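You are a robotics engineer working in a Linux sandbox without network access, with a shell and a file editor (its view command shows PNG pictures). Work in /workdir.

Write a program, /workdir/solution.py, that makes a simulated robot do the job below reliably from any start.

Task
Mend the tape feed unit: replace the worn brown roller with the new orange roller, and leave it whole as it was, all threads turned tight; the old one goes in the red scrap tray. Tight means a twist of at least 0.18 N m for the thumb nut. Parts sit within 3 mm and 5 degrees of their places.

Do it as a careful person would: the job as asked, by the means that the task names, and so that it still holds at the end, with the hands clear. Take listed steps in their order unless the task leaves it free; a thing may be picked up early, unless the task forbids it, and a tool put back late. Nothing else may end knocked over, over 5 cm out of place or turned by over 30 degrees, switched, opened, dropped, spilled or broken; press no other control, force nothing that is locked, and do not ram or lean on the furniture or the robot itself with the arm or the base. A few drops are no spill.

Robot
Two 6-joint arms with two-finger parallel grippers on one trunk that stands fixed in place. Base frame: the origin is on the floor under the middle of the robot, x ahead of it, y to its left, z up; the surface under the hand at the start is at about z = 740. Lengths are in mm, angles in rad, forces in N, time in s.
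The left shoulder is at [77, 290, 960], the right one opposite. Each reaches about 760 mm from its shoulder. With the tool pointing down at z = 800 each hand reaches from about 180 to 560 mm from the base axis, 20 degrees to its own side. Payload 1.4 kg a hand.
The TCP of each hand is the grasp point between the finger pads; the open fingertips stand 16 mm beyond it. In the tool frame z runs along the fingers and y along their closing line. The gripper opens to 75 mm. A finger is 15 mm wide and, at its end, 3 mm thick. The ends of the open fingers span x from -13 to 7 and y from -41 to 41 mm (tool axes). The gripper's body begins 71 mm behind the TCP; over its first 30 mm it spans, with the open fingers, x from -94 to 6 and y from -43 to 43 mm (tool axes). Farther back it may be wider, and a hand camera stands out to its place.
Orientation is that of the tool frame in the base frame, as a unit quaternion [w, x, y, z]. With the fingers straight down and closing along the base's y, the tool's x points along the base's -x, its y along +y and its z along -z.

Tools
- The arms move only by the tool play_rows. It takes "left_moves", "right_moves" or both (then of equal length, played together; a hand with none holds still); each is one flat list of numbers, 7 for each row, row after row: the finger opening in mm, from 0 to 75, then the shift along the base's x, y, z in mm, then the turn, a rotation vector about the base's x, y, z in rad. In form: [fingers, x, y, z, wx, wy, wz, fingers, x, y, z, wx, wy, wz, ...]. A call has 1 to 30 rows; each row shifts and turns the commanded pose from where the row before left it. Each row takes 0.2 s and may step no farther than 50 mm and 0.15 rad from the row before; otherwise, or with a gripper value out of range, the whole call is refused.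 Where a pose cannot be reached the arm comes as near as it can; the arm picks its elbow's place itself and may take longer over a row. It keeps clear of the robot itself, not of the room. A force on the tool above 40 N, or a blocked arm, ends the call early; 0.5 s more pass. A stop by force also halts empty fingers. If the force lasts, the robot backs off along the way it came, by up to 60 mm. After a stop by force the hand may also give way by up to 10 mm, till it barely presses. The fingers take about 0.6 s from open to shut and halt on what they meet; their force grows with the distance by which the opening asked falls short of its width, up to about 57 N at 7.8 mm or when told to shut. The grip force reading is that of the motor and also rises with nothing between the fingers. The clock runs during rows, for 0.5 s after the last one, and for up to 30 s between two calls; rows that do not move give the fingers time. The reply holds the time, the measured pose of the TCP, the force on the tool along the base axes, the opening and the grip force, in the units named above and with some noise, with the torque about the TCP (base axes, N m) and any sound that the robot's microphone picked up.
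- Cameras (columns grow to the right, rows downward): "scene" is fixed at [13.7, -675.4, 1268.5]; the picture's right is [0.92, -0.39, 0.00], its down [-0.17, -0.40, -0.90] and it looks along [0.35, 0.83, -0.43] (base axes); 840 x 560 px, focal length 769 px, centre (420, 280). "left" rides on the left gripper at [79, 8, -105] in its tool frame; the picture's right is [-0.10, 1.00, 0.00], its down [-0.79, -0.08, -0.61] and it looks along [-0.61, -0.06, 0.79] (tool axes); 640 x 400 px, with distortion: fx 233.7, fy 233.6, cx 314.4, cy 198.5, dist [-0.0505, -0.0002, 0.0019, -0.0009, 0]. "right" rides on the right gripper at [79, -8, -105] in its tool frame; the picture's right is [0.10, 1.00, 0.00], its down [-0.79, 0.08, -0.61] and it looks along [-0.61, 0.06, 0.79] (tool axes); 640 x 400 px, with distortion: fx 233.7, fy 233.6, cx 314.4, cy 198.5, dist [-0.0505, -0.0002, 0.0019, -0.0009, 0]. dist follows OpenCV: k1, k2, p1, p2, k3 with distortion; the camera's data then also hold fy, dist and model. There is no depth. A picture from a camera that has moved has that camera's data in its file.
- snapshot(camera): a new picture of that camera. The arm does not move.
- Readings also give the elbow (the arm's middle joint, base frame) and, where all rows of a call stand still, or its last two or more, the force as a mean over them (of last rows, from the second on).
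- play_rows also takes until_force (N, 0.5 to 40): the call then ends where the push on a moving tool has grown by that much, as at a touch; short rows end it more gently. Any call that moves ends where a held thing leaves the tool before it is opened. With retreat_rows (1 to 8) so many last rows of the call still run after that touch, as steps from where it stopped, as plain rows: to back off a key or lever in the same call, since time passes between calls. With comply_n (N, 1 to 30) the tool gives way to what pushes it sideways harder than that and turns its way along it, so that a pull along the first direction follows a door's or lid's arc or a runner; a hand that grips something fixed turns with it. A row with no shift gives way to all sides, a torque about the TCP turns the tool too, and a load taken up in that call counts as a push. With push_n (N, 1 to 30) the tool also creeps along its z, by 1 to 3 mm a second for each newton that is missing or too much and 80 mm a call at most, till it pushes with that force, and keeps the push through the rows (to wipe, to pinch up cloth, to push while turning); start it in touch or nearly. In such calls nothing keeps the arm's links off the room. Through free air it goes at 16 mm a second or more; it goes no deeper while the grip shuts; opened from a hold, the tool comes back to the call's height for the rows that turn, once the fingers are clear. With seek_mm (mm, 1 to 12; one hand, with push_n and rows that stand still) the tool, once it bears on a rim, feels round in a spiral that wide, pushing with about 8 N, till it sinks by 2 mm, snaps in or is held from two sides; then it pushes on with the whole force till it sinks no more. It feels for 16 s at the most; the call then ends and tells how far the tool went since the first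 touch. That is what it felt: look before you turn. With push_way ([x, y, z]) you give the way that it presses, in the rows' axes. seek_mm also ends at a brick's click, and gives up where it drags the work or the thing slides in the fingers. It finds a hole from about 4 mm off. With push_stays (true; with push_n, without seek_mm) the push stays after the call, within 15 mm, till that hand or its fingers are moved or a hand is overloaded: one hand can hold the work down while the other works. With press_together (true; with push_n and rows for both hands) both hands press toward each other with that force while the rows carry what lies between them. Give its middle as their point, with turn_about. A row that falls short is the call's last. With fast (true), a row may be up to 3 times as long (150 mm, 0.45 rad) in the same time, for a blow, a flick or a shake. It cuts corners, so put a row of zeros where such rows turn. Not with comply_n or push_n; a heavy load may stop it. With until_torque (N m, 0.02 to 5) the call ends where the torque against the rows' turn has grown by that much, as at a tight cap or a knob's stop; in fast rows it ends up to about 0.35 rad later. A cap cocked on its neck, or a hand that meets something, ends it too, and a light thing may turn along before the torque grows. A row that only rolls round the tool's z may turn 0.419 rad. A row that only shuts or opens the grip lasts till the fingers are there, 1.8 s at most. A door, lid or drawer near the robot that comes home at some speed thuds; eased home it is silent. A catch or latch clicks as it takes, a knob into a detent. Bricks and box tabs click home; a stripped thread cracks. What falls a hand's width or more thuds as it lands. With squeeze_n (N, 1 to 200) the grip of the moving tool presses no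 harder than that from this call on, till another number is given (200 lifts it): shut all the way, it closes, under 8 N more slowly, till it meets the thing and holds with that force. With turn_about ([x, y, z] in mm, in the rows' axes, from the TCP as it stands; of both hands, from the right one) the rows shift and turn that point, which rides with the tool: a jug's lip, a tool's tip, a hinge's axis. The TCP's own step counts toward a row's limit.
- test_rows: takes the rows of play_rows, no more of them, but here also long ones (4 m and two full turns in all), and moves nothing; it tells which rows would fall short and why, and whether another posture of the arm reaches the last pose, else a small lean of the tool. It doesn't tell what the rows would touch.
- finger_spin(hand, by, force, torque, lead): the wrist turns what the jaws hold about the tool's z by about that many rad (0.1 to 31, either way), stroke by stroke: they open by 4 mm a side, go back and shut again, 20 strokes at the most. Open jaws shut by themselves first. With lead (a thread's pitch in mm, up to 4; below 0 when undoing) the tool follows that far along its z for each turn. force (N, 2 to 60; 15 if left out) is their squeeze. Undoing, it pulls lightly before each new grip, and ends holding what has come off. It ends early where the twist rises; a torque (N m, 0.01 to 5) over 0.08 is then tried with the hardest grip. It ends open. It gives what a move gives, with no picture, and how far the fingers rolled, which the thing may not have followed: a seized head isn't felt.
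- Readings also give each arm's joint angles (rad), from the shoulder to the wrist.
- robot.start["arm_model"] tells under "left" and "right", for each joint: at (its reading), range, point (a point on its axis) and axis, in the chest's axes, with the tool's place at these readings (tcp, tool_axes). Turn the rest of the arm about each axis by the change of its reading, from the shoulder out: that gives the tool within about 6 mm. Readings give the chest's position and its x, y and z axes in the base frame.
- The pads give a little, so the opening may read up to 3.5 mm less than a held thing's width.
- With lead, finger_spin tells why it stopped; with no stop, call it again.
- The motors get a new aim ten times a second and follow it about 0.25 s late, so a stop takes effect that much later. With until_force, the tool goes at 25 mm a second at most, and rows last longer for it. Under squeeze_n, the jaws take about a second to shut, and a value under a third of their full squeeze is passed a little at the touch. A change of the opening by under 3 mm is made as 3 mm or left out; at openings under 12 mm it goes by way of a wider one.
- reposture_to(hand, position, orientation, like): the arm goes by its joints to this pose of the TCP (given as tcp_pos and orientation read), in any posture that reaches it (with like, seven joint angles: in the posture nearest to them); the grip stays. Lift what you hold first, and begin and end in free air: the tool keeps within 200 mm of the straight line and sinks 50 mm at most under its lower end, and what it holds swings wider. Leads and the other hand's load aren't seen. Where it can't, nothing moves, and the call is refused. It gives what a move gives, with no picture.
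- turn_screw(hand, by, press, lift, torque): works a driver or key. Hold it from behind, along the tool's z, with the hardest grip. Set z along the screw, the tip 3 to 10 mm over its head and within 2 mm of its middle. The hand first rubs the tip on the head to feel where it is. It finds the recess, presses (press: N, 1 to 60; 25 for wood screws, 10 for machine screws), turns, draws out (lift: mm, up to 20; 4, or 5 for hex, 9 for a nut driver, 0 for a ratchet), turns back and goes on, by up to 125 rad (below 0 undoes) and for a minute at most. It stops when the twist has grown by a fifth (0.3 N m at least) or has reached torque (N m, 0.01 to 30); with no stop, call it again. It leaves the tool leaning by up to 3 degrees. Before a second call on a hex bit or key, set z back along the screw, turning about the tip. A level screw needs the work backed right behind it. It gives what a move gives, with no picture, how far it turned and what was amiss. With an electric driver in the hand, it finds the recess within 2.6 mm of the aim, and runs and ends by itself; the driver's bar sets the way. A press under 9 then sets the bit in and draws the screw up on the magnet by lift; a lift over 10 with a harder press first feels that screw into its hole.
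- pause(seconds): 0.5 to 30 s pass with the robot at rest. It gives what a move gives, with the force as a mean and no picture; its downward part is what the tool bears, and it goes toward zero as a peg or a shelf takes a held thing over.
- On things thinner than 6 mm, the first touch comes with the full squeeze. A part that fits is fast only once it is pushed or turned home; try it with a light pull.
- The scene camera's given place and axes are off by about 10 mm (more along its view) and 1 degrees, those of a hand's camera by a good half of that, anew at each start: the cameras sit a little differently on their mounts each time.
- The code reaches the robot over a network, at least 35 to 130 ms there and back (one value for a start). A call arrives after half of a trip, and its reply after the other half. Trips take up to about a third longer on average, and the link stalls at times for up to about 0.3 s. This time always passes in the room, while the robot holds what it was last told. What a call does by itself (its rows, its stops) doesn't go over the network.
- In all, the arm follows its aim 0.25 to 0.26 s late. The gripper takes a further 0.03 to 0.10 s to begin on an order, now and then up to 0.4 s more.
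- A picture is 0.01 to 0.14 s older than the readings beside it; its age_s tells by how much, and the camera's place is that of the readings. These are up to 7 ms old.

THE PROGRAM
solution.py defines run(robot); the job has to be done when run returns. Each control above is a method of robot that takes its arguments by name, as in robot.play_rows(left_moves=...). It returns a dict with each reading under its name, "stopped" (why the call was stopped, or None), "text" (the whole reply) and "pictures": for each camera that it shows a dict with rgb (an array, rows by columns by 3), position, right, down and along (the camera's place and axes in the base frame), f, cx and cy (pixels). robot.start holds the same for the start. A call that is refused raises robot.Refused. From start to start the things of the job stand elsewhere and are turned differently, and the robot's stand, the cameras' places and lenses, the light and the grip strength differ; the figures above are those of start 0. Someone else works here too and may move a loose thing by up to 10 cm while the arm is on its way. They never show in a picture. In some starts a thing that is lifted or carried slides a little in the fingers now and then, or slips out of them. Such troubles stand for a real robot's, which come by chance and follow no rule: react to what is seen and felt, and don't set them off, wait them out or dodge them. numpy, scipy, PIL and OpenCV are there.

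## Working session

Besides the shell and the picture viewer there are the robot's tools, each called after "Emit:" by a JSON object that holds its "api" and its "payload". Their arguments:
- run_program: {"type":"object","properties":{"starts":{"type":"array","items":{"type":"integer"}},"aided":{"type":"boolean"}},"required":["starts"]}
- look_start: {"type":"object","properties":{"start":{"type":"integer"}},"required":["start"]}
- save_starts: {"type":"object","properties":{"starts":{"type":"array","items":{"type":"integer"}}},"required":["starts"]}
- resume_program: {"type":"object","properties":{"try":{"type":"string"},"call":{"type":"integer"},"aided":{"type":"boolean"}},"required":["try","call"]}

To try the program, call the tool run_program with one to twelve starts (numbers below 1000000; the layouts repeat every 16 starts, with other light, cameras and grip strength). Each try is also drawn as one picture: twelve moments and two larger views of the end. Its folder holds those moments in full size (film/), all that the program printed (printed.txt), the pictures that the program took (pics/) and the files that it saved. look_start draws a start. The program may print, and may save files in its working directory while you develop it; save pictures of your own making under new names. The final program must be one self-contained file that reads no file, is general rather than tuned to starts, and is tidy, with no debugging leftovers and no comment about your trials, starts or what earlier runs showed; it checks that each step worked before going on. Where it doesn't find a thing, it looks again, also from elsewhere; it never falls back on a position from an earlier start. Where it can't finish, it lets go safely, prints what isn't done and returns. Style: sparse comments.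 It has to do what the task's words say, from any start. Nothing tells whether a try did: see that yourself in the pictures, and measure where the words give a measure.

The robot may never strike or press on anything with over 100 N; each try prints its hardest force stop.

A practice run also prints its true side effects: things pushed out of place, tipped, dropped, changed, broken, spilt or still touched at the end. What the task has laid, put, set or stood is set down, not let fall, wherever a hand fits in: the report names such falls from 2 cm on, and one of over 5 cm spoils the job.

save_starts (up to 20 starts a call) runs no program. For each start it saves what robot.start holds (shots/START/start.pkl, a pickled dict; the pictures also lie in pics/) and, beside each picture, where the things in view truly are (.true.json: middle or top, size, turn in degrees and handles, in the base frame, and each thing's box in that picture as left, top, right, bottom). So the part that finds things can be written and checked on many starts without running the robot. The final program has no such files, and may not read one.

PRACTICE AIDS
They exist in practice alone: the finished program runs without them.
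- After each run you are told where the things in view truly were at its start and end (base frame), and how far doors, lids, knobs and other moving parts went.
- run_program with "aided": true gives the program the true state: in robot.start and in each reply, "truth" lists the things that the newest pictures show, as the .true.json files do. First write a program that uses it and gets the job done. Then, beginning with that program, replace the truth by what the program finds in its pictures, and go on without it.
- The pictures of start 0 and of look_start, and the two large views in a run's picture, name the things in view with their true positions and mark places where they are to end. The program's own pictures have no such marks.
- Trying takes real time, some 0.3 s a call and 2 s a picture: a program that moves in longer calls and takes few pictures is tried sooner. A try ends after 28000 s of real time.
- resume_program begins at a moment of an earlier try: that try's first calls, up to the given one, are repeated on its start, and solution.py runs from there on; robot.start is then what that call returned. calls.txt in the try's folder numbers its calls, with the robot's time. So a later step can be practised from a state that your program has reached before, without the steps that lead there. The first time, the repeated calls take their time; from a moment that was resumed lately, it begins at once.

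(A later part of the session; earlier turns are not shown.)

```bash
cd /workdir && sed -n 1250,1630p solution.py
```

```text
        goal = part.grip_pose(yaw, lean, along, across)
        hand.move(raised(goal, 22), raised(goal, 9), step=10)
        hand.aim = hand.reading
        hand.move(raised(goal, 1.8), step=3)
        if part.missed:
            hand.sink(12)
        hand.grasp = inv(part.grip_pose(yaw, lean, along)) @ part.pose
        return True

    def pick(self, hand, part, yaw, *grip):
        self.other(hand).rest()
        hand.prepare(part)
        if part.mounted:
            self.reach_in(hand, part.pose, yaw)
        elif not self.close_in(hand, part, yaw, *grip):
            return False
        hand.shut()
        hand.holding, mounted, part.mounted = True, part.mounted, False
        if mounted and hand.pull(part.entry + 8, 30) < part.entry:
            hand.sink(part.entry + 10, give=9)
            hand.release()
            part.pose, part.mounted = part.seat, True
            raise Setback(f'the {part.name} sticks')
        hand.move(aloft(hand.pose()), step=20)
        return True

    def fetch(self, hand, part):
        """Gets the part into this hand. If it has fallen over or is out of reach, it is first put somewhere better."""
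        for _ in range(10):
            grip = part.stands() and self.best_grip(hand, part, part.pose)
            if not grip:
                self.shift(part, hand)
            elif self.pick(hand, part, grip[1]):
                return
        raise Setback(f'the {part.name} cannot be picked')

    def shift(self, part, taker=None):
        if part.mounted:
            hand = self.best_hand(part, part.pose)
            grip = hand, self.grip_for(hand, part, part.pose)
        else:
            grip = None if part.on_edge() else self.any_grip(part)
        if grip is None:
            self.nudge(part)
        elif self.pick(grip[0], part, *grip[1:]):
            self.park(grip[0], taker)

    def plan_nudge(self, part):
        """The hand, its pose with the fingertips beside the part, and the stroke that best clears it for a grip."""
        X, boxes, footing = apply(part.pose, part.hull), self.obstacles([part]), part.footing()
        ways = circle(1, 0, n=12 if part.round else 2 if part.on_edge() else 4)[0] @ turn(-yaw_of(part.pose) * UP)
        length = 32 if footing[2] < TABLE + 20 else 12
        slants = np.vstack([(0, 0, 0), circle(0.35, 0, n=8)[0], circle(0.65, 0, n=8)[0]])
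        turns = [turn(slant) @ hand_pose(UP, yaw, 0)[:3, :3] for slant in slants for yaw in np.arange(12) * np.pi / 6]

        def gaps(shift):
            return np.min([box_gap(X + shift + 3 * UP, box) for box in boxes] + [cell_value(self.room, X + shift)], 0)

        def gain(way):
            here, part.pose = part.pose, pose(length * way) @ part.pose
            freed, part.pose = not part.on_edge() and self.any_grip(part) is not None, here
            return freed, np.minimum([gaps(k * length * way) for k in (1, 2, 3)], 60).mean()

        for way in sorted(ways, key=gain, reverse=True):
            if gaps(length * way).min() < min(gaps(0).min(), 0) - 3:
                continue
            tip, stroke = footing + (((X - footing) @ way).min() - 14) * way + 2 * UP, (14 + length) * way
            starts = [pose(tip - TIP * R[:, 2], R) for R in turns]
            merits = np.array([self.rate(hand, part, starts, shut=True) - [60 * P[2, 2] for P in starts]
                               + self.rate(hand, part, [pose(stroke) @ P for P in starts], [part], shut=True)
                               for hand in self.hands])
            if np.isfinite(merits.max()):
                return self.hands[merits.max(1).argmax()], starts[merits.max(0).argmax()], stroke
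        raise Setback(f'no hand gets at the {part.name}')

    def nudge(self, part):
        """The shut fingertips push a hemmed-in part into the open, or lay the bridge flat."""
        hand, start, stroke = self.plan_nudge(part)
        at = part.footing()
        self.other(hand).rest()
        hand.prepare(part)
        hand.travel(aloft(start), 0)
        for height in (35, 8):
            self.spot(self.look(hand), part)
            if np.linalg.norm(part.footing() - at) > 20:
                return
            hand.move(pose(part.footing() - at + height * UP) @ start, step=12)
        hand.sink(18)
        start = raised(hand.to_true(hand.aim), 17 if part.on_edge() else 2)
        hand.play([(0, T) for T in hand.way([start, pose(stroke) @ start], 5)], until_force=18)
        hand.move(pose(-0.15 * stroke + 10 * UP) @ hand.pose(), aloft(hand.pose()), step=15)
        hand.release()
        self.find(hand, part)

    def set_down(self, hand, T, yaw):
        hand.move(aloft(hand.pose_for(T, yaw)), hand.pose_for(raised(T, 9), yaw), step=20)
        if not hand.sink(apply(hand.pose(), PAD)[2] - TABLE + 15):
            raise Setback(f'the {hand.part.name} found no footing')
        hand.release()
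        hand.move(aloft(hand.pose()))

    def park(self, hand, taker=None):
        part = hand.part
        for T, yaw in self.free_places(hand, taker or hand):
            hovers = [aloft(hand.pose_for(T @ pose((x, 0, 0)), yaw)) for x in ([0] if part.round else [45, -45])]
            hand.travel(hovers[np.minimum(hand.margin(hovers), 0.15).argmax()])
            if self.is_bare(self.look(hand), part, T):
                self.set_down(hand, T, yaw)
                return self.find(hand, part)
        raise Impasse(f'there is no room to put the {part.name} down')

    def is_bare(self, view, part, T):
        u, shown = view.from_above(TABLE, self.masked(view, self.obstacles([part])[1:]))
        half = np.array([part.width, part.length, 0]) / 2
        shown &= box_gap(np.dstack([CELLS, np.full(shown.shape, TABLE)]), (level(T), -half, half + UP)) < 15
        white = (view.pixel(view.layers['white'], u) > 150) & ~view.green(u)
        taken = shown & (white | (view.pixel(view.layers['warm'], u) > 25))
        if taken.sum() * CELL ** 2 < 120:
            return True
        self.room = np.minimum(self.room, CELL * distance_transform_edt(~taken))
        return False

    def line_up(self, hand, T, yaw):
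        """Brings the load to T, each time from above, so that the arm's lag is the same and drops out."""
        for slack in (0.6, 0.6, 0.7, 0.9, 1.2, 1.5, 1.8):
            hand.move(hand.pose_for(raised(T, 6), yaw), hand.pose_for(T, yaw), step=4)
            self.look_at_unit(hand)
            hand.aim = hand.reading
            error = inv(hand.pose_for(T, yaw) @ hand.grasp) @ hand.load_pose()
            if np.linalg.norm(error[:2, 3]) < slack and (hand.part.round or abs(yaw_of(error)) < slack / 85):
                return

    def offers(self, hand, yaw):
        """Holds the load over its pins again and again, a little nearer or farther along the camera's view."""
        part = hand.part
        toward = -np.array([np.cos(yaw), np.sin(yaw), 0])
        for offset in part.aims:
            if not part.round:
                hand.travel(aloft(hand.pose_for(part.seat @ pose((-85, 0, 0)), yaw)))
                if not self.look(hand).load_seen:
                    raise Setback(f'the {part.name} does not show in the fingers')
            hand.travel(aloft(hand.pose_for(part.seat, yaw)))
            self.look_at_unit(hand)
            if hand.barely_holds() or angle(hand.pose_for(part.seat, yaw), hand_pose(UP, yaw)) > 0.25:
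                raise Setback(f'the {part.name} has slid in the fingers')
            self.line_up(hand, pose(offset * toward) @ raised(part.seat, part.entry + 4), yaw)
            yield
            hand.move(aloft(hand.pose()), step=15)
        raise Setback(f'the {part.name} does not go on')

    def load_lift(self, hand):
        self.look(hand)
        return (inv(hand.part.seat) @ hand.load_pose())[2, 3]

    # The steps

    def take_off(self, part, floor=TABLE):
        """Done when the part lies at the floor's height: a nut that fell on the plate waits till the bridge is off."""
        for _ in range(5):
            if part.footing()[2] < floor + 20:
                return
            if part.mounted and part in self.nuts:
                self.park(self.unscrew(part))
            else:
                self.shift(part)
        raise Setback(f'the {part.name} is still on the unit')

    def unscrew(self, nut):
        hand = self.nut_hand(nut)
        self.other(hand).rest()
        hand.prepare(nut)
        low, high = self.swing(hand, nut)
        lift = self.lift_on_pin(self.reach_in(hand, nut.seat, low), nut) or 0.0
        back = []
        for stroke in range(int(10 * 2 * np.pi / (high - low))):
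            T = raised(nut.seat, np.clip(lift, 0, THREAD_START - NUT_SEAT))
            hand.shut(back + [(nut.opening, hand.pose_for(T, low))], 200)
            before = hand.pose()[2, 3]
            end = low if stroke == 0 and lift > 4 else high  # it may already be loose
            hand.play([(0, P) for P in hand.arc(T, low, end, 7)], fast=True)
            lift += PITCH * (end - low) / (2 * np.pi)
            if (lift > 3.5 or hand.pose()[2, 3] - before > 3) and hand.comes_free():
                hand.holding, nut.mounted = True, False
                hand.move(aloft(hand.pose()), step=20)
                return hand
            back = [(nut.opening, P) for P in [None, *hand.arc(raised(T, 4), end, low, -3.5)]]
        hand.release()
        raise Setback('the thumb nut does not come off')

    def tell_rollers_apart(self):
        hand = self.best_hand(self.worn, self.worn.seat)
        self.other(hand).rest()
        hand.prepare(self.worn)
        yaw = self.grip_for(hand, self.worn, self.worn.seat)
        hand.travel(aloft(hand.pose_for(self.worn.seat, yaw)), self.worn.opening)
        view = self.look_at_unit(hand)
        tints = {y: view.tint(inv(view.place) @ self.unit.pose, circle(12, 25, (0, y))[0]).sum() for y in (-AXLE, AXLE)}
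        if not np.ptp(list(tints.values())) > 0.25:
            raise Setback('the rollers cannot be told apart')
        self.seat(self.worn, max(tints, key=tints.get), 0, AXLE_TOP)
        self.new.seat, self.new.entry = self.worn.seat, self.worn.entry

    def scrap(self):
        worn, tray = self.worn, self.tray
        if apart(worn.pose, tray.pose) < 30:
            return
        hand = self.best_hand(worn, raised(tray.pose, 4), [tray])
        self.fetch(hand, worn)
        for _ in range(4):
            T = raised(tray.pose, 4)
            yaw = self.grip_for(hand, worn, T, [tray])
            hand.travel(aloft(hand.pose_for(T, yaw)))
            self.find(hand, tray)
            if apart(tray.pose, hand.load_pose()) < 25:
                break
        else:
            raise Setback('the tray is not where it seemed')
        self.set_down(hand, raised(tray.pose, 4), yaw)
        if not self.worn_in_tray(self.look(hand)):
            worn.lost = True
            raise Setback('the worn roller does not show in the tray')

    def worn_in_tray(self, view):
        """Tells from a steep view whether enough of the tray's inside is brown."""
        if apart(view.place, self.tray.pose) > 0.8 * (view.place[2, 3] - TABLE) or not self.spot(view, self.tray):
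            return False
        X = apply(inv(view.place) @ self.tray.pose, grid(np.arange(-44, 45, 2), np.arange(-54, 55, 2), [18]))
        u = view.project(X)
        r, g, b = view.pixel(view.rgb, u[view.shown(u, view.hidden)]).T
        return 4 * ((r > g) & (r - g < 0.42 * r) & (g - b > 0.06 * r)).sum() > 400

    def put_on(self, part):
        if part.mounted and part.pose[2, 3] < part.seat[2, 3] + 2:
            return
        hand = self.best_hand(part, part.seat)
        self.fetch(hand, part)
        for _ in self.offers(hand, self.grip_for(hand, part, part.seat)):
            hand.sink(part.entry + 14, 4, 6)
            lift = self.load_lift(hand)
            if 3 < lift < part.entry - 4:
                hand.sink(lift + 12, 4, 13)
                lift = self.load_lift(hand)
            if lift < 3:
                break
        hand.release()
        part.pose, part.mounted = part.seat, True
        hand.move(raised(hand.pose(), 25), step=12)
        hand.move(aloft(hand.pose()))
        view = self.look(hand)
        lift = self.lift_on_pin(view, part) or 0.0
        if lift > 4 or not part.has_tint(view, inv(view.place) @ part.seat):
            part.lost, part.mounted = True, False
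            raise Setback(f'the {part.name} does not sit in its place')

    def screw_on(self, nut):
        hand = self.nut_hand(nut)
        low, high = self.swing(hand, nut)
        if not nut.mounted:
            self.fetch(hand, nut)
            for _ in self.offers(hand, high):
                hand.sink(15, give=5)
                T = pose((0, 0, (inv(nut.seat) @ hand.load_pose())[2, 3] - 4)) @ nut.seat
                hand.play([(0, P) for P in hand.arc(T, high, low, -1)], fast=True)
                if not hand.comes_free():
                    break
            hand.release()
            nut.pose, nut.mounted = nut.seat, True
            hand.move(raised(hand.pose(), 25))
        self.other(hand).rest()
        hand.prepare(nut)
        self.run_down(hand, nut, low, high)
        self.tighten(hand, nut, high)
        hand.move(aloft(hand.pose()))

    def nut_lift(self, hand, nut, view, low, high):
        """How far the nut sits above its seat. Glare may hide it from one side, so others are tried too."""
        lift = self.lift_on_pin(view, nut)
        if lift is not None:
            return max(lift, 0.0)
        for yaw in np.linspace(high, low, 4)[1:]:
            hand.travel(aloft(hand.pose_for(nut.seat, yaw)))
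            lift = self.lift_on_pin(self.look_at_unit(hand), nut)
            if lift is not None:
                self.reach_in(hand, raised(nut.seat, lift), high)
                return max(lift, 0.0)
        nut.lost, nut.mounted = True, False
        raise Setback('the thumb nut is not on its stud')

    def run_down(self, hand, nut, low, high):
        view = self.reach_in(hand, raised(nut.seat, THREAD_START - NUT_SEAT), high)
        lift, back = self.nut_lift(hand, nut, view, low, high), []
        for _ in range(int(10 * 2 * np.pi / (high - low))):
            T = raised(nut.seat, lift)
            hand.shut(back + [(nut.opening, hand.pose_for(T, high))])
            stopped = hand.play([(0, P) for P in hand.arc(T, high, low, -0.5)], fast=True, until_torque=0.2)
            lift = max(lift - PITCH * (high - low) / (2 * np.pi), 0)
            back = [(nut.opening, P) for P in [None, *hand.arc(T, hand.unwound(yaw_of(hand.pose())), high)]]
            if stopped or lift == 0:
                hand.play(back, fast=True)
                lift, back = self.nut_lift(hand, nut, self.look_at_unit(hand), low, high), []
                if stopped and lift < 4.5:
                    return
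        hand.release()
        raise Setback('the thumb nut does not run down')

    def tighten(self, hand, nut, high):
        """Turns till the pads slip on the nut, which keeps the thread from harm, and measures that twist."""
        for squeeze in (40, 200):
            hand.move(hand.pose_for(nut.seat, high), hand.pose_for(nut.seat, high - 0.3))
            friction = hand.torque
            hand.shut(squeeze=squeeze)
            twists = []
            for yaw in high - 0.3 - 0.17 * np.arange(1, 9):
                hand.play([(0, T) for T in hand.way([hand.pose_for(nut.seat, yaw)], 5, 0.06)])
                twists.append(hand.torque - friction)
            hand.release()
            if sorted(twists)[-3] > 0.22:
                return
        raise Setback('the thumb nut does not get tight')

    def recover(self):
        for hand in self.hands:
            if not hand.holding and hand.part is not None and hand.opening == 0:
                hand.release()
            if apart(hand.pose(), hand.rest_pose) > 40:
                hand.move(aloft(hand.pose()), step=15)
            if hand.holding:
                self.park(hand)
        for part in self.parts:
            if part.lost:
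                self.find(self.nearest_hand(part), part)
                self.look_closer(self.nearest_hand(part), part)

    def attempt(self, step):
        for self.setbacks in range(8):
            try:
                if self.setbacks:
                    self.recover()
                return step()
            except Setback as setback:
                print(f'Trying again: {setback}.')
        raise Impasse('too many setbacks')

    def withdraw(self):
        def let_go():
            if hand.holding:
                hand.sink(hand.pose()[2, 3] - TABLE, 4, 6)
            if hand.holding or hand.part and hand.opening == 0:
                hand.release()

        for hand in sorted(self.hands, key=lambda h: h.pose()[2, 3]):
            for action in (lambda: hand.holding and self.park(hand), let_go, hand.rest):
                try:
                    action()
                except (Setback, Impasse) as trouble:
                    print(f'While withdrawing: {trouble}.')

    def run(self):
        first, second = self.nuts
        steps = [('find the unit, the new roller and the tray', self.survey),
                 ('take the first thumb nut off', lambda: self.take_off(first, PLATE)),
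                 ('take the second thumb nut off', lambda: self.take_off(second, PLATE)),
                 ('take the bridge off', lambda: [self.take_off(part) for part in (self.bridge, first, second)]),
                 ('tell which roller is the worn one', self.tell_rollers_apart),
                 ('put the worn roller in the scrap tray', self.scrap),
                 ('put the orange roller on', lambda: self.put_on(self.new)),
                 ('put the bridge back', lambda: self.put_on(self.bridge)),
                 ('screw the first thumb nut tight', lambda: self.screw_on(first)),
                 ('screw the second thumb nut tight', lambda: self.screw_on(second))]
        try:
            while steps:
                self.attempt(steps[0][1])
                print(f'Done: {steps.pop(0)[0]}.')
        except Impasse as impasse:
            print(f'Stopped, because {impasse}. Not done: {"; ".join(name for name, _ in steps)}.')
        self.withdraw()


def run(robot):
    Job(robot).run()
```

Emit:
{"api": "run_program", "payload": {"starts": [336,337,338,339,340,341,342,343,344,345,346,347], "aided": false}}

```text
start 336: the program ran to its end; ended at 608 s after 360 calls; force stops 1, the hardest at 40 N; side effects: none; picture: runs/064_start336/film.png
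truly, at the start (base frame, mm): blue pinch roller middle [367.0, -53.0, 794.0], turned -90.0 degrees; orange roller middle [273.0, 4.0, 751.0], turned 21.0 degrees; bearing bridge middle [367.0, -37.0, 814.0], turned -90.0 degrees; thumb nut middle [367.0, 25.0, 826.0], turned -90.0 degrees; thumb nut middle [367.0, -99.0, 826.0], turned -90.0 degrees; worn brown roller middle [367.0, -20.0, 791.0], turned -90.0 degrees; red scrap tray inside top [417.0, 263.0, 744.0], turned -87.0 degrees; red scrap tray middle [417.0, 263.0, 757.0], turned -87.0 degrees; leaflet middle [566.0, -110.0, 873.0], turned -94.0 degrees
truly, at the end (base frame, mm): blue pinch roller middle [367.0, -53.0, 794.0], turned -90.0 degrees; orange roller middle [367.0, -20.0, 791.0], turned 19.0 degrees; bearing bridge middle [367.0, -37.0, 814.0], turned -90.0 degrees; thumb nut middle [367.0, 25.0, 826.0], turned -88.0 degrees; thumb nut middle [367.0, -99.0, 826.0], turned 145.0 degrees; worn brown roller middle [418.0, 266.0, 755.0], turned -90.0 degrees; red scrap tray inside top [417.0, 263.0, 744.0], turned -87.0 degrees; red scrap tray middle [417.0, 263.0, 757.0], turned -87.0 degrees; leaflet middle [566.0, -110.0, 873.0], turned -94.0 degrees
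Done: find the unit, the new roller and the tray.
Trying again: the thumb nut slipped out of the fingers.
Done: take the first thumb nut off.
Done: take the second thumb nut off.
Done: take the bridge off.
Done: tell which roller is the worn one.
Done: put the worn roller in the scrap tray.
Done: put the orange roller on.
Done: put the bridge back.
Done: screw the first thumb nut tight.
Done: screw the second thumb nut tight.

start 337: the program ran to its end; ended at 576 s after 349 calls; force stops 0; side effects: none; picture: runs/064_start337/film.png
truly, at the start (base frame, mm): blue pinch roller middle [467.0, -3.0, 794.0], turned -90.0 degrees; orange roller middle [363.0, -53.0, 751.0], turned -35.0 degrees; bearing bridge middle [467.0, 13.0, 814.0], turned -90.0 degrees; thumb nut middle [467.0, 75.0, 826.0], turned -90.0 degrees; thumb nut middle [467.0, -49.0, 826.0], turned -90.0 degrees; worn brown roller middle [467.0, 30.0, 791.0], turned -90.0 degrees; red scrap tray inside top [517.0, 313.0, 744.0], turned -87.0 degrees; red scrap tray middle [517.0, 313.0, 757.0], turned -87.0 degrees; leaflet middle [709.0, 57.0, 873.0], turned -89.0 degrees
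truly, at the end (base frame, mm): blue pinch roller middle [467.0, -3.0, 794.0], turned -90.0 degrees; orange roller middle [467.0, 30.0, 791.0], turned -124.0 degrees; bearing bridge middle [467.0, 13.0, 814.0], turned -90.0 degrees; thumb nut middle [467.0, 75.0, 826.0], turned -87.0 degrees; thumb nut middle [467.0, -49.0, 826.0], turned -88.0 degrees; worn brown roller middle [517.0, 315.0, 755.0], turned -75.0 degrees; red scrap tray inside top [517.0, 313.0, 744.0], turned -87.0 degrees; red scrap tray middle [517.0, 313.0, 757.0], turned -87.0 degrees
Done: find the unit, the new roller and the tray.
Done: take the first thumb nut off.
Done: take the second thumb nut off.
Done: take the bridge off.
Done: tell which roller is the worn one.
Done: put the worn roller in the scrap tray.
Done: put the orange roller on.
Done: put the bridge back.
Done: screw the first thumb nut tight.
Done: screw the second thumb nut tight.

start 338: the program ran to its end; ended at 596 s after 375 calls; force stops 0; side effects: none; picture: runs/064_start338/film.png
truly, at the start (base frame, mm): blue pinch roller middle [367.0, 47.0, 794.0], turned -90.0 degrees; orange roller middle [226.0, 15.0, 751.0], turned 153.0 degrees; bearing bridge middle [367.0, 63.0, 814.0], turned -90.0 degrees; thumb nut middle [367.0, 125.0, 826.0], turned -90.0 degrees; thumb nut middle [367.0, 1.0, 826.0], turned -90.0 degrees; worn brown roller middle [367.0, 80.0, 791.0], turned -90.0 degrees; red scrap tray inside top [417.0, 363.0, 744.0], turned -87.0 degrees; red scrap tray middle [417.0, 363.0, 757.0], turned -87.0 degrees; leaflet middle [660.0, -12.0, 873.0], turned -86.0 degrees
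truly, at the end (base frame, mm): blue pinch roller middle [367.0, 47.0, 794.0], turned -90.0 degrees; orange roller middle [367.0, 80.0, 791.0], turned 154.0 degrees; bearing bridge middle [367.0, 63.0, 814.0], turned -90.0 degrees; thumb nut middle [367.0, 125.0, 826.0], turned 60.0 degrees; thumb nut middle [367.0, 1.0, 826.0], turned -6.0 degrees; worn brown roller middle [424.0, 366.0, 755.0], turned -75.0 degrees; red scrap tray inside top [418.0, 364.0, 744.0], turned -87.0 degrees; red scrap tray middle [418.0, 364.0, 757.0], turned -87.0 degrees
Done: find the unit, the new roller and the tray.
Done: take the first thumb nut off.
Done: take the second thumb nut off.
Done: take the bridge off.
Done: tell which roller is the worn one.
Done: put the worn roller in the scrap tray.
Done: put the orange roller on.
Done: put the bridge back.
Done: screw the first thumb nut tight.
Done: screw the second thumb nut tight.

start 339: the program ran to its end; ended at 554 s after 332 calls; force stops 0; side effects: none; picture: runs/064_start339/film.png
truly, at the start (base frame, mm): blue pinch roller middle [367.0, -103.0, 794.0], turned -90.0 degrees; orange roller middle [237.0, -138.0, 751.0], turned 128.0 degrees; bearing bridge middle [367.0, -87.0, 814.0], turned -90.0 degrees; thumb nut middle [367.0, -25.0, 826.0], turned -90.0 degrees; thumb nut middle [367.0, -149.0, 826.0], turned -90.0 degrees; worn brown roller middle [367.0, -70.0, 791.0], turned -90.0 degrees; red scrap tray inside top [417.0, 213.0, 744.0], turned -87.0 degrees; red scrap tray middle [417.0, 213.0, 757.0], turned -87.0 degrees; leaflet middle [648.0, -213.0, 873.0], turned -97.0 degrees
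truly, at the end (base frame, mm): blue pinch roller middle [367.0, -103.0, 794.0], turned -90.0 degrees; orange roller middle [367.0, -70.0, 791.0], turned 127.0 degrees; bearing bridge middle [367.0, -87.0, 814.0], turned -90.0 degrees; thumb nut middle [367.0, -25.0, 826.0], turned 122.0 degrees; thumb nut middle [367.0, -149.0, 826.0], turned -27.0 degrees; worn brown roller middle [418.0, 209.0, 755.0], turned -90.0 degrees; red scrap tray inside top [417.0, 213.0, 744.0], turned -87.0 degrees; red scrap tray middle [417.0, 213.0, 757.0], turned -87.0 degrees; leaflet middle [648.0, -213.0, 873.0], turned -97.0 degrees
Done: find the unit, the new roller and the tray.
Done: take the first thumb nut off.
Done: take the second thumb nut off.
Done: take the bridge off.
Done: tell which roller is the worn one.
Done: put the worn roller in the scrap tray.
Done: put the orange roller on.
Done: put the bridge back.
Done: screw the first thumb nut tight.
Done: screw the second thumb nut tight.

start 340: the program ran to its end; ended at 568 s after 328 calls; force stops 0; side effects: none; picture: runs/064_start340/film.png
truly, at the start (base frame, mm): blue pinch roller middle [367.0, -3.0, 794.0], turned -90.0 degrees; orange roller middle [284.0, -74.0, 751.0], turned -79.0 degrees; bearing bridge middle [367.0, 13.0, 814.0], turned -90.0 degrees; thumb nut middle [367.0, 75.0, 826.0], turned -90.0 degrees; thumb nut middle [367.0, -49.0, 826.0], turned -90.0 degrees; worn brown roller middle [367.0, 30.0, 791.0], turned -90.0 degrees; red scrap tray inside top [417.0, 313.0, 744.0], turned -87.0 degrees; red scrap tray middle [417.0, 313.0, 757.0], turned -87.0 degrees; leaflet middle [659.0, 129.0, 873.0], turned -88.0 degrees
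truly, at the end (base frame, mm): blue pinch roller middle [367.0, -3.0, 794.0], turned -90.0 degrees; orange roller middle [367.0, 30.0, 791.0], turned -18.0 degrees; bearing bridge middle [367.0, 13.0, 814.0], turned -90.0 degrees; thumb nut middle [367.0, 75.0, 826.0], turned -93.0 degrees; thumb nut middle [367.0, -49.0, 826.0], turned 137.0 degrees; worn brown roller middle [421.0, 316.0, 755.0], turned -91.0 degrees; red scrap tray inside top [417.0, 313.0, 744.0], turned -87.0 degrees; red scrap tray middle [417.0, 313.0, 757.0], turned -87.0 degrees
Done: find the unit, the new roller and the tray.
Done: take the first thumb nut off.
Done: take the second thumb nut off.
Done: take the bridge off.
Done: tell which roller is the worn one.
Done: put the worn roller in the scrap tray.
Done: put the orange roller on.
Done: put the bridge back.
Done: screw the first thumb nut tight.
Done: screw the second thumb nut tight.

start 341: the program ran to its end; ended at 562 s after 340 calls; force stops 0; side effects: none; picture: runs/064_start341/film.png
truly, at the start (base frame, mm): blue pinch roller middle [367.0, -103.0, 794.0], turned -90.0 degrees; orange roller middle [273.0, -149.0, 751.0], turned 33.0 degrees; bearing bridge middle [367.0, -87.0, 814.0], turned -90.0 degrees; thumb nut middle [367.0, -25.0, 826.0], turned -90.0 degrees; thumb nut middle [367.0, -149.0, 826.0], turned -90.0 degrees; worn brown roller middle [367.0, -70.0, 791.0], turned -90.0 degrees; red scrap tray inside top [417.0, 213.0, 744.0], turned -87.0 degrees; red scrap tray middle [417.0, 213.0, 757.0], turned -87.0 degrees; leaflet middle [684.0, -154.0, 873.0], turned -78.0 degrees
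truly, at the end (base frame, mm): blue pinch roller middle [367.0, -103.0, 794.0], turned -90.0 degrees; orange roller middle [367.0, -70.0, 791.0], turned 32.0 degrees; bearing bridge middle [367.0, -87.0, 814.0], turned -90.0 degrees; thumb nut middle [367.0, -25.0, 826.0], turned -85.0 degrees; thumb nut middle [367.0, -149.0, 826.0], turned -34.0 degrees; worn brown roller middle [414.0, 215.0, 755.0], turned -89.0 degrees; red scrap tray inside top [417.0, 213.0, 744.0], turned -87.0 degrees; red scrap tray middle [417.0, 213.0, 757.0], turned -87.0 degrees
Done: find the unit, the new roller and the tray.
Done: take the first thumb nut off.
Done: take the second thumb nut off.
Done: take the bridge off.
Done: tell which roller is the worn one.
Done: put the worn roller in the scrap tray.
Done: put the orange roller on.
Done: put the bridge back.
Done: screw the first thumb nut tight.
Done: screw the second thumb nut tight.

start 342: the program ran to its end; ended at 527 s after 331 calls; force stops 0; side effects: none; picture: runs/064_start342/film.png
truly, at the start (base frame, mm): blue pinch roller middle [417.0, -53.0, 794.0], turned -90.0 degrees; orange roller middle [352.0, -196.0, 751.0], turned -86.0 degrees; bearing bridge middle [417.0, -37.0, 814.0], turned -90.0 degrees; thumb nut middle [417.0, 25.0, 826.0], turned -90.0 degrees; thumb nut middle [417.0, -99.0, 826.0], turned -90.0 degrees; worn brown roller middle [417.0, -20.0, 791.0], turned -90.0 degrees; red scrap tray inside top [467.0, 263.0, 744.0], turned -87.0 degrees; red scrap tray middle [467.0, 263.0, 757.0], turned -87.0 degrees
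truly, at the end (base frame, mm): blue pinch roller middle [417.0, -53.0, 794.0], turned -90.0 degrees; orange roller middle [417.0, -20.0, 791.0], turned 5.0 degrees; bearing bridge middle [417.0, -37.0, 814.0], turned -90.0 degrees; thumb nut middle [417.0, 25.0, 826.0], turned -86.0 degrees; thumb nut middle [417.0, -99.0, 826.0], turned 14.0 degrees; worn brown roller middle [472.0, 265.0, 755.0], turned -90.0 degrees; red scrap tray inside top [467.0, 263.0, 744.0], turned -87.0 degrees; red scrap tray middle [467.0, 263.0, 757.0], turned -87.0 degrees
Done: find the unit, the new roller and the tray.
Done: take the first thumb nut off.
Done: take the second thumb nut off.
Done: take the bridge off.
Done: tell which roller is the worn one.
Done: put the worn roller in the scrap tray.
Done: put the orange roller on.
Done: put the bridge back.
Done: screw the first thumb nut tight.
Done: screw the second thumb nut tight.

start 343: the program ran to its end; ended at 589 s after 361 calls; force stops 0; side effects: none; picture: runs/064_start343/film.png
truly, at the start (base frame, mm): blue pinch roller middle [417.0, -3.0, 794.0], turned -90.0 degrees; orange roller middle [370.0, -294.0, 751.0], turned 101.0 degrees; bearing bridge middle [417.0, 13.0, 814.0], turned -90.0 degrees; thumb nut middle [417.0, 75.0, 826.0], turned -90.0 degrees; thumb nut middle [417.0, -49.0, 826.0], turned -90.0 degrees; worn brown roller middle [417.0, 30.0, 791.0], turned -90.0 degrees; red scrap tray inside top [467.0, 313.0, 744.0], turned -87.0 degrees; red scrap tray middle [467.0, 313.0, 757.0], turned -87.0 degrees; leaflet middle [687.0, -106.0, 873.0], turned -69.0 degrees
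truly, at the end (base frame, mm): blue pinch roller middle [417.0, -3.0, 794.0], turned -90.0 degrees; orange roller middle [417.0, 30.0, 791.0], turned -169.0 degrees; bearing bridge middle [417.0, 13.0, 814.0], turned -90.0 degrees; thumb nut middle [417.0, 75.0, 826.0], turned -90.0 degrees; thumb nut middle [417.0, -49.0, 826.0], turned -32.0 degrees; worn brown roller middle [475.0, 314.0, 755.0], turned -91.0 degrees; red scrap tray inside top [468.0, 313.0, 744.0], turned -87.0 degrees; red scrap tray middle [468.0, 313.0, 757.0], turned -87.0 degrees
Done: find the unit, the new roller and the tray.
Done: take the first thumb nut off.
Done: take the second thumb nut off.
Done: take the bridge off.
Done: tell which roller is the worn one.
Done: put the worn roller in the scrap tray.
Done: put the orange roller on.
Trying again: the bridge slipped out of the fingers.
Trying again: the bridge slipped out of the fingers.
Done: put the bridge back.
Done: screw the first thumb nut tight.
Done: screw the second thumb nut tight.

start 344: the program ran to its end; ended at 548 s after 336 calls; force stops 0; side effects: none; picture: runs/064_start344/film.png
truly, at the start (base frame, mm): blue pinch roller middle [417.0, -103.0, 794.0], turned -90.0 degrees; orange roller middle [366.0, -224.0, 751.0], turned 106.0 degrees; bearing bridge middle [417.0, -87.0, 814.0], turned -90.0 degrees; thumb nut middle [417.0, -25.0, 826.0], turned -90.0 degrees; thumb nut middle [417.0, -149.0, 826.0], turned -90.0 degrees; worn brown roller middle [417.0, -70.0, 791.0], turned -90.0 degrees; red scrap tray inside top [467.0, 213.0, 744.0], turned -87.0 degrees; red scrap tray middle [467.0, 213.0, 757.0], turned -87.0 degrees; leaflet middle [657.0, -206.0, 873.0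], turned -82.0 degrees
truly, at the end (base frame, mm): blue pinch roller middle [417.0, -103.0, 794.0], turned -90.0 degrees; orange roller middle [417.0, -70.0, 791.0], turned -89.0 degrees; bearing bridge middle [417.0, -87.0, 814.0], turned -90.0 degrees; thumb nut middle [417.0, -25.0, 826.0], turned -83.0 degrees; thumb nut middle [417.0, -149.0, 826.0], turned 2.0 degrees; worn brown roller middle [468.0, 215.0, 755.0], turned -90.0 degrees; red scrap tray inside top [467.0, 213.0, 744.0], turned -87.0 degrees; red scrap tray middle [467.0, 213.0, 757.0], turned -87.0 degrees; leaflet middle [657.0, -206.0, 873.0], turned -82.0 degrees
Done: find the unit, the new roller and the tray.
Done: take the first thumb nut off.
Done: take the second thumb nut off.
Done: take the bridge off.
Done: tell which roller is the worn one.
Done: put the worn roller in the scrap tray.
Done: put the orange roller on.
Done: put the bridge back.
Done: screw the first thumb nut tight.
Done: screw the second thumb nut tight.

start 345: the program ran to its end; ended at 576 s after 335 calls; force stops 0; side effects: none; picture: runs/064_start345/film.png
truly, at the start (base frame, mm): blue pinch roller middle [367.0, -53.0, 794.0], turned -90.0 degrees; orange roller middle [274.0, -220.0, 751.0], turned 95.0 degrees; bearing bridge middle [367.0, -37.0, 814.0], turned -90.0 degrees; thumb nut middle [367.0, 25.0, 826.0], turned -90.0 degrees; thumb nut middle [367.0, -99.0, 826.0], turned -90.0 degrees; worn brown roller middle [367.0, -20.0, 791.0], turned -90.0 degrees; red scrap tray inside top [417.0, 263.0, 744.0], turned -87.0 degrees; red scrap tray middle [417.0, 263.0, 757.0], turned -87.0 degrees; leaflet middle [642.0, -138.0, 873.0], turned -83.0 degrees
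truly, at the end (base frame, mm): blue pinch roller middle [367.0, -53.0, 794.0], turned -90.0 degrees; orange roller middle [367.0, -20.0, 791.0], turned 109.0 degrees; bearing bridge middle [367.0, -37.0, 814.0], turned -90.0 degrees; thumb nut middle [367.0, 25.0, 826.0], turned 83.0 degrees; thumb nut middle [367.0, -99.0, 826.0], turned 167.0 degrees; worn brown roller middle [416.0, 262.0, 755.0], turned -90.0 degrees; red scrap tray inside top [417.0, 263.0, 744.0], turned -87.0 degrees; red scrap tray middle [417.0, 263.0, 757.0], turned -87.0 degrees; leaflet middle [642.0, -138.0, 873.0], turned -83.0 degrees
Done: find the unit, the new roller and the tray.
Done: take the first thumb nut off.
Done: take the second thumb nut off.
Done: take the bridge off.
Done: tell which roller is the worn one.
Done: put the worn roller in the scrap tray.
Done: put the orange roller on.
Done: put the bridge back.
Done: screw the first thumb nut tight.
Done: screw the second thumb nut tight.

start 346: the program ran to its end; ended at 683 s after 423 calls; force stops 0; side effects: none; picture: runs/064_start346/film.png
truly, at the start (base frame, mm): blue pinch roller middle [417.0, -53.0, 794.0], turned -90.0 degrees; orange roller middle [362.0, -219.0, 751.0], turned -71.0 degrees; bearing bridge middle [417.0, -37.0, 814.0], turned -90.0 degrees; thumb nut middle [417.0, 25.0, 826.0], turned -90.0 degrees; thumb nut middle [417.0, -99.0, 826.0], turned -90.0 degrees; worn brown roller middle [417.0, -20.0, 791.0], turned -90.0 degrees; red scrap tray inside top [467.0, 263.0, 744.0], turned -87.0 degrees; red scrap tray middle [467.0, 263.0, 757.0], turned -87.0 degrees; leaflet middle [616.0, -80.0, 873.0], turned -93.0 degrees
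truly, at the end (base frame, mm): blue pinch roller middle [417.0, -53.0, 794.0], turned -90.0 degrees; orange roller middle [417.0, -20.0, 791.0], turned 19.0 degrees; bearing bridge middle [417.0, -37.0, 814.0], turned -90.0 degrees; thumb nut middle [417.0, 25.0, 826.0], turned -9.0 degrees; thumb nut middle [417.0, -99.0, 826.0], turned -30.0 degrees; worn brown roller middle [467.0, 267.0, 755.0], turned -90.0 degrees; red scrap tray inside top [467.0, 263.0, 744.0], turned -87.0 degrees; red scrap tray middle [467.0, 263.0, 757.0], turned -87.0 degrees
Done: find the unit, the new roller and the tray.
Done: take the first thumb nut off.
Trying again: the thumb nut slipped out of the fingers.
Done: take the second thumb nut off.
Done: take the bridge off.
Done: tell which roller is the worn one.
Done: put the worn roller in the scrap tray.
Done: put the orange roller on.
Done: put the bridge back.
Done: screw the first thumb nut tight.
Trying again: the thumb nut slipped out of the fingers.
Trying again: the thumb nut has slid in the fingers.
Trying again: the thumb nut slipped out of the fingers.
Done: screw the second thumb nut tight.

start 347: the program ran to its end; ended at 519 s after 322 calls; force stops 0; side effects: none; picture: runs/064_start347/film.png
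truly, at the start (base frame, mm): blue pinch roller middle [367.0, -53.0, 794.0], turned -90.0 degrees; orange roller middle [290.0, -173.0, 751.0], turned 109.0 degrees; bearing bridge middle [367.0, -37.0, 814.0], turned -90.0 degrees; thumb nut middle [367.0, 25.0, 826.0], turned -90.0 degrees; thumb nut middle [367.0, -99.0, 826.0], turned -90.0 degrees; worn brown roller middle [367.0, -20.0, 791.0], turned -90.0 degrees; red scrap tray inside top [417.0, 263.0, 744.0], turned -87.0 degrees; leaflet middle [542.0, -140.0, 873.0], turned -96.0 degrees; red scrap tray middle [417.0, 263.0, 757.0], turned -87.0 degrees
truly, at the end (base frame, mm): blue pinch roller middle [367.0, -53.0, 794.0], turned -90.0 degrees; orange roller middle [367.0, -20.0, 791.0], turned 137.0 degrees; bearing bridge middle [367.0, -37.0, 814.0], turned -90.0 degrees; thumb nut middle [367.0, 25.0, 826.0], turned -92.0 degrees; thumb nut middle [367.0, -99.0, 826.0], turned -2.0 degrees; worn brown roller middle [419.0, 259.0, 755.0], turned -90.0 degrees; red scrap tray inside top [417.0, 263.0, 744.0], turned -87.0 degrees; red scrap tray middle [417.0, 263.0, 757.0], turned -87.0 degrees; leaflet middle [542.0, -140.0, 873.0], turned -96.0 degrees
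Done: find the unit, the new roller and the tray.
Done: take the first thumb nut off.
Done: take the second thumb nut off.
Done: take the bridge off.
Done: tell which roller is the worn one.
Done: put the worn roller in the scrap tray.
Done: put the orange roller on.
Done: put the bridge back.
Done: screw the first thumb nut tight.
Done: screw the second thumb nut tight.
```

```bash
cd /workdir/runs && ls 064_start336 && head -c 1500 064_start336/calls.txt && echo && grep -n -i "stop\|left the\|thud" 064_start336/calls.txt | cut -c1-260 | head -20
```

```text
calls.txt
film
film.png
pics
printed.txt
solution.py
1 1.0 s play_rows
2 1.1 s snapshot
3 5.7 s play_rows
4 5.8 s snapshot
5 6.6 s play_rows
6 6.7 s snapshot
7 10.1 s play_rows
8 10.2 s snapshot
9 13.5 s play_rows
10 13.6 s snapshot
11 14.4 s play_rows
12 14.5 s snapshot
13 15.8 s play_rows
14 17.0 s play_rows
15 19.4 s play_rows
16 22.8 s play_rows
17 25.1 s play_rows
18 28.5 s play_rows
19 30.9 s play_rows
20 34.3 s play_rows
21 36.8 s play_rows
22 40.2 s play_rows
23 42.8 s play_rows
24 46.2 s play_rows
25 48.5 s play_rows
26 51.9 s play_rows
27 54.3 s play_rows
28 56.0 s play_rows
29 59.5 s play_rows
30 61.8 s play_rows
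31 63.5 s play_rows
32 66.8 s play_rows
33 69.3 s play_rows
34 71.0 s play_rows
35 74.4 s play_rows
36 76.8 s play_rows
37 78.4 s play_rows
38 82.2 s play_rows
39 84.6 s play_rows
40 86.6 s play_rows
41 87.5 s play_rows
42 88.7 s play_rows
43 89.7 s play_rows
44 90.5 s play_rows
45 90.6 s snapshot
46 98.1 s play_rows
47 103.4 s play_rows
48 103.5 s snapshot
49 104.3 s play_rows
50 104.4 s snapshot
51 105.7 s play_rows
52 106.9 s play_rows
53 109.5 s play_rows
54 113.5 s play_rows
55 116.1 s play_rows
56 120.5 s play_rows
57 123.3 s play_rows
58 127.3 s play_rows
59 129.9 s play_rows
60 133.9 s play_rows
61 136.5 s play_rows
62 140.5 s play_rows
63 143.1 s play_rows
64 144.7 s play_rows
65 149.2 s play_rows
66 151.8 s play_rows
67 153.4 s play_rows
68 157.9 s play_rows
69 160.5 s play_rows
70 162.2 s play_rows
71 166.2 s play_rows
72 168.8 s play_rows
73 170.6 s play_rows
74 174.7 s play_rows
75 177.4 s play_
```

View /workdir/runs/064_start346/film.png

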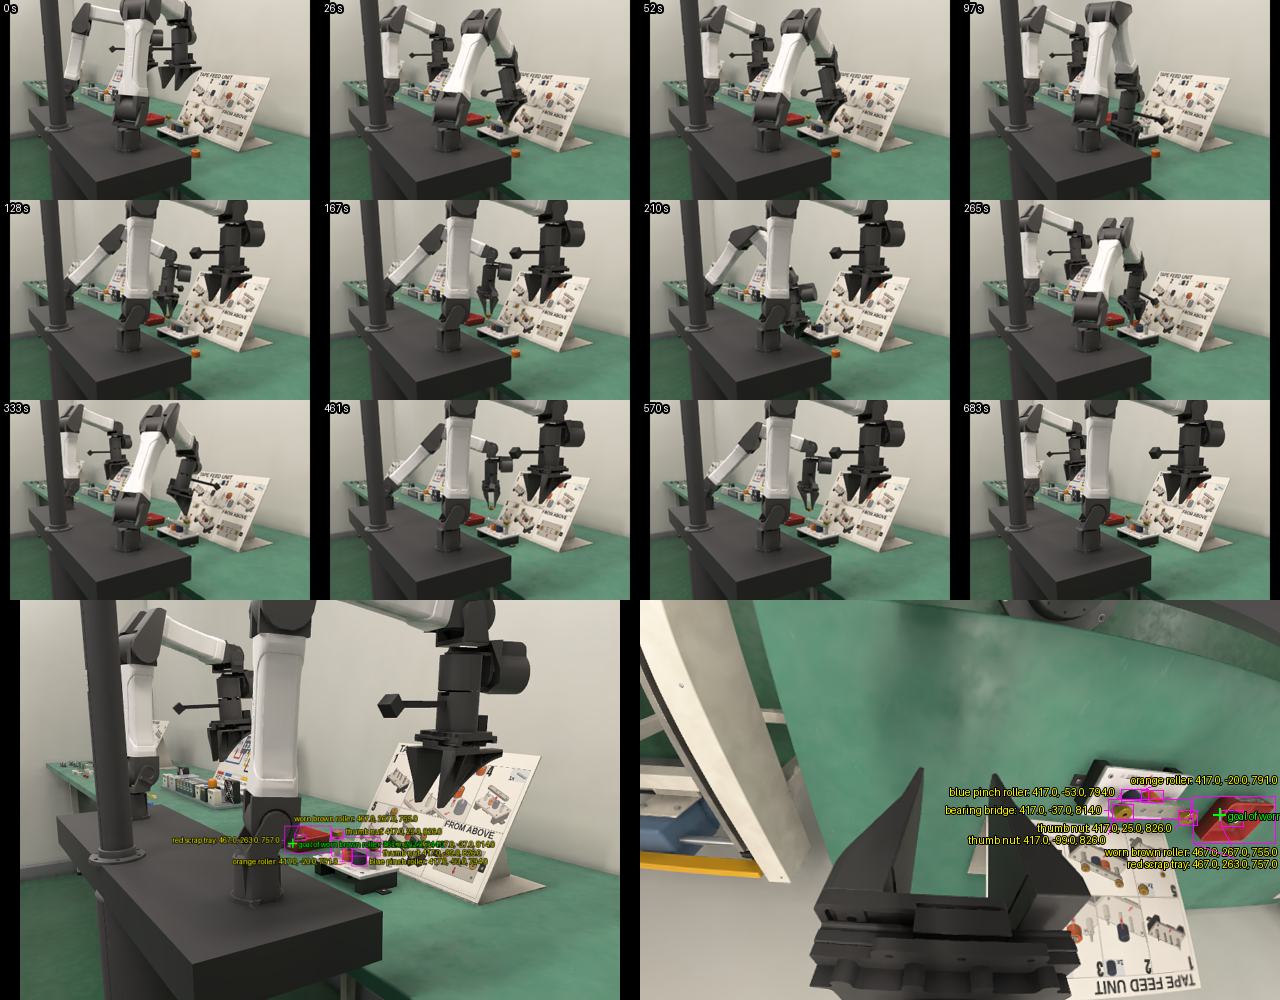

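```bash
cd /workdir && cp solution.py dev/main_064.py && cat dev/wrapper.py && cat dev/harness.py | head -120
```

```text
import sys; sys.path.insert(0,'/workdir/dev')
import harness
def run(robot): harness.go(robot)
"""Dev only: records every reply, can replay an earlier try, prints details."""
import sys, pickle, os, time, traceback, json
sys.path.insert(0,'/workdir/dev')
import numpy as np
np.set_printoptions(precision=1,suppress=True,linewidth=220,legacy='1.25')
class End(BaseException): pass
class Rec:
    def __init__(s, robot, replay=None, upto=None):
        s.robot=robot; s.log=[]; s.old=[]; s.truth={}; s.n=0; s.Refused=getattr(robot,'Refused',type('R',(Exception,),{}))
        if replay:
            L=load(replay); s.start=L[0][2]; s.old=L[1:]
            if robot is not None: upto=min(range(1,len(L)),key=lambda i:abs(L[i][2].get('time',-9)-robot.start['time'])) if upto is None else upto
            if upto: s.old=s.old[:upto]
        else: s.start=robot.start
        s.f=open('log.pkl','wb') if robot is not None else None
        s.keep('start',{},s.start)
    def keep(s,name,kw,r):
        if s.f: pickle.dump((name,kw,r),s.f); s.f.flush()
        s.last=r
    def __getattr__(s,name):
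        def call(**kw):
            s.n+=1
            if s.old:
                n,k,r=s.old.pop(0)
                if n!=name or set(k)!=set(kw): print('REPLAY MISMATCH',s.n,n,name,list(k),list(kw)); raise End()
            elif s.robot is None: raise End()
            else: r=getattr(s.robot,name)(**kw)
            s.keep(name,kw,r); return r
        return call
def load(run):
    L=[]; f=open(f'/workdir/runs/{run}/log.pkl','rb')
    while True:
        try: L.append(pickle.load(f))
        except Exception: return L
def instrument(m,rec):
    deg=np.degrees
    def caller():
        f=sys._getframe(2); n=[]
        while f and len(n)<3:
            if f.f_code.co_filename.endswith('main.py') and f.f_code.co_name not in('<lambda>','attempt','run'): n.append(f.f_code.co_name)
            f=f.f_back
        return '<'.join(n)
    note=m.Hand.note
    def n2(s,r):
        note(s,r); h=s.name
        if hasattr(s,'aim'):
            T=s.pose(); x=[k for k in r if 'out of reach' in k]
            print(f"#{rec.n} {r['time']:.1f} {h[0]} {caller()[5:]} pad {m.apply(T,m.PAD)} yaw {deg(m.yaw_of(T)):.0f} F {np.array(r[h+'_wrist_force'])} tq {r[h+'_wrist_torque'][2]} g {s.width}",(r['stopped'] or '')[:110],r[x[0]] if x else '',*[f'{k}: {r[k]}' for k in r if 'sound' in k or 'heard' in k or 'micro' in k])
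    m.Hand.note=n2
    fit=m.View.fit
    def f2(s,outline,*a,**k):
        f=fit(s,outline,*a,**k); s.__dict__.setdefault('fits',[]).append((outline,f)); FITS.append((getattr(getattr(outline,'__self__',None),'name','fingers').split()[-1][:4],f)); return f
    m.View.fit=f2; FITS=[]
    def flush():
        F=sorted(FITS,key=lambda f:-f[1].merit)[:3] if len(FITS)>4 else FITS; t=(f'[{len(FITS)}] ' if len(FITS)>4 else '')+' '.join(f'{n} {f.match:.2f}({f.merit:.2f})/{f.seen:.2f}' for n,f in F); FITS.clear(); return t
    NAMES={'orange roller':'orange roller','worn roller':'worn brown roller','bridge':'bearing bridge','thumb nut':'thumb nut','scrap tray':'red scrap tray'}
    st=rec.start.get('truth'); U0=None
    if st:
        c=[t['centre'] for t in st if t['name']=='red scrap tray inside' and 0] 
        n=[t['centre'] for t in st if t['name']=='bearing bridge']
        if n: U0=np.array(n[0])-[0,-.5,34]
    def vs(job,part,T):
        tr=[t for t in rec.last.get('truth') or [] if t['name']==NAMES[part.name]]
        if not tr or U0 is None: return ''
        p=m.apply(m.inv(job.unit.pose)@T,[0,0,part.height/2]); t=min(tr,key=lambda t:np.linalg.norm(t['centre']-U0-p))
        return f"err {p-(t['centre']-U0)} tilt {deg(np.arccos(np.clip(T[2,2],-1,1))):.0f}/{t['tilt']}"
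    look=m.Job.look
    def l2(s,h):
        FITS.clear(); v=look(s,h); rec.view=v; rec.job=s
        if v is None: print("look None",flush()); return v
        t=f"#{rec.n} look {caller()} {flush()} sighted {v.sighted} shift {h.shift} {deg(m.rotvec(h.tilt))}"
        if h.holding:
            D=m.inv(h.part.grasp)@h.grasp; L=m.inv(s.unit.pose)@h.load_pose()
            t+=f" grasp {h.grasp[:3,3]-h.part.grasp[:3,3]} {deg(m.rotvec(h.grasp[:3,:3]@h.part.grasp[:3,:3].T))} load {L[:3,3]} {deg(m.yaw_of(L)):.1f} {vs(s,h.part,h.load_pose())}"
        print(t)
        if HOOK: HOOK[0](rec,s,h,v)
        return v
    m.Job.look=l2
    spot=m.Job.spot
    def s2(s,v,th,*a,**k):
        r=spot(s,v,th,*a,**k); print('     spot',th.name,r,flush(),(m.inv(s.unit.pose)@th.pose)[:3,3] if r else '',vs(s,th,th.pose) if r else ''); return r
    m.Job.spot=s2
    lp=m.Job.lift_on_pin
    def p2(s,v,part):
        r=lp(s,v,part); print('     lift',r and round(r,2),flush(),vs(s,part,m.raised(part.seat,r)) if r is not None else ''); return r
    m.Job.lift_on_pin=p2
HOOK=[]
def module(path):
    import types
    m=types.ModuleType('main'); m.SRC=open(path).read(); exec(compile(m.SRC,'main.py','exec'),m.__dict__); return m
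def go(robot,replay=None,upto=None,patch=None,current=False):
    if robot is not None:
        out=sys.stdout; f=open('details.txt','w')
        class Tee:
            def write(s,t):
                f.write(t); f.flush()
                if t.startswith(('Trying','Stopped','While','Traceback','  File','REPLAY')) or 'Error' in t: out.write(t[:150]+'\n')
            def flush(s): out.flush()
        sys.stdout=Tee()
        try: return go2(robot,replay,upto,patch,current)
        finally: sys.stdout=out
    return go2(robot,replay,upto,patch,current)
def go2(robot,replay=None,upto=None,patch=None,current=False):
    used=f'/workdir/runs/{replay}/used.txt'
    m=module(used if robot is None and not current and os.path.exists(used) else '/workdir/dev/main.py')
    if robot is not None: open('used.txt','w').write(m.SRC)
    rec=Rec(robot,replay,upto); instrument(m,rec); rec.m=m
    if patch: patch(m,rec)
    t=time.time()
    try: m.run(rec)
    except End: print('END')
    except Exception: traceback.print_exc(file=sys.stdout)
    print('wall',time.time()-t)
    return rec
if __name__=='__main__': go(None,sys.argv[1],current=len(sys.argv)>2)
```

```bash
cd /workdir && cp dev/wrapper.py solution.py
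```

```text
(no output)
```

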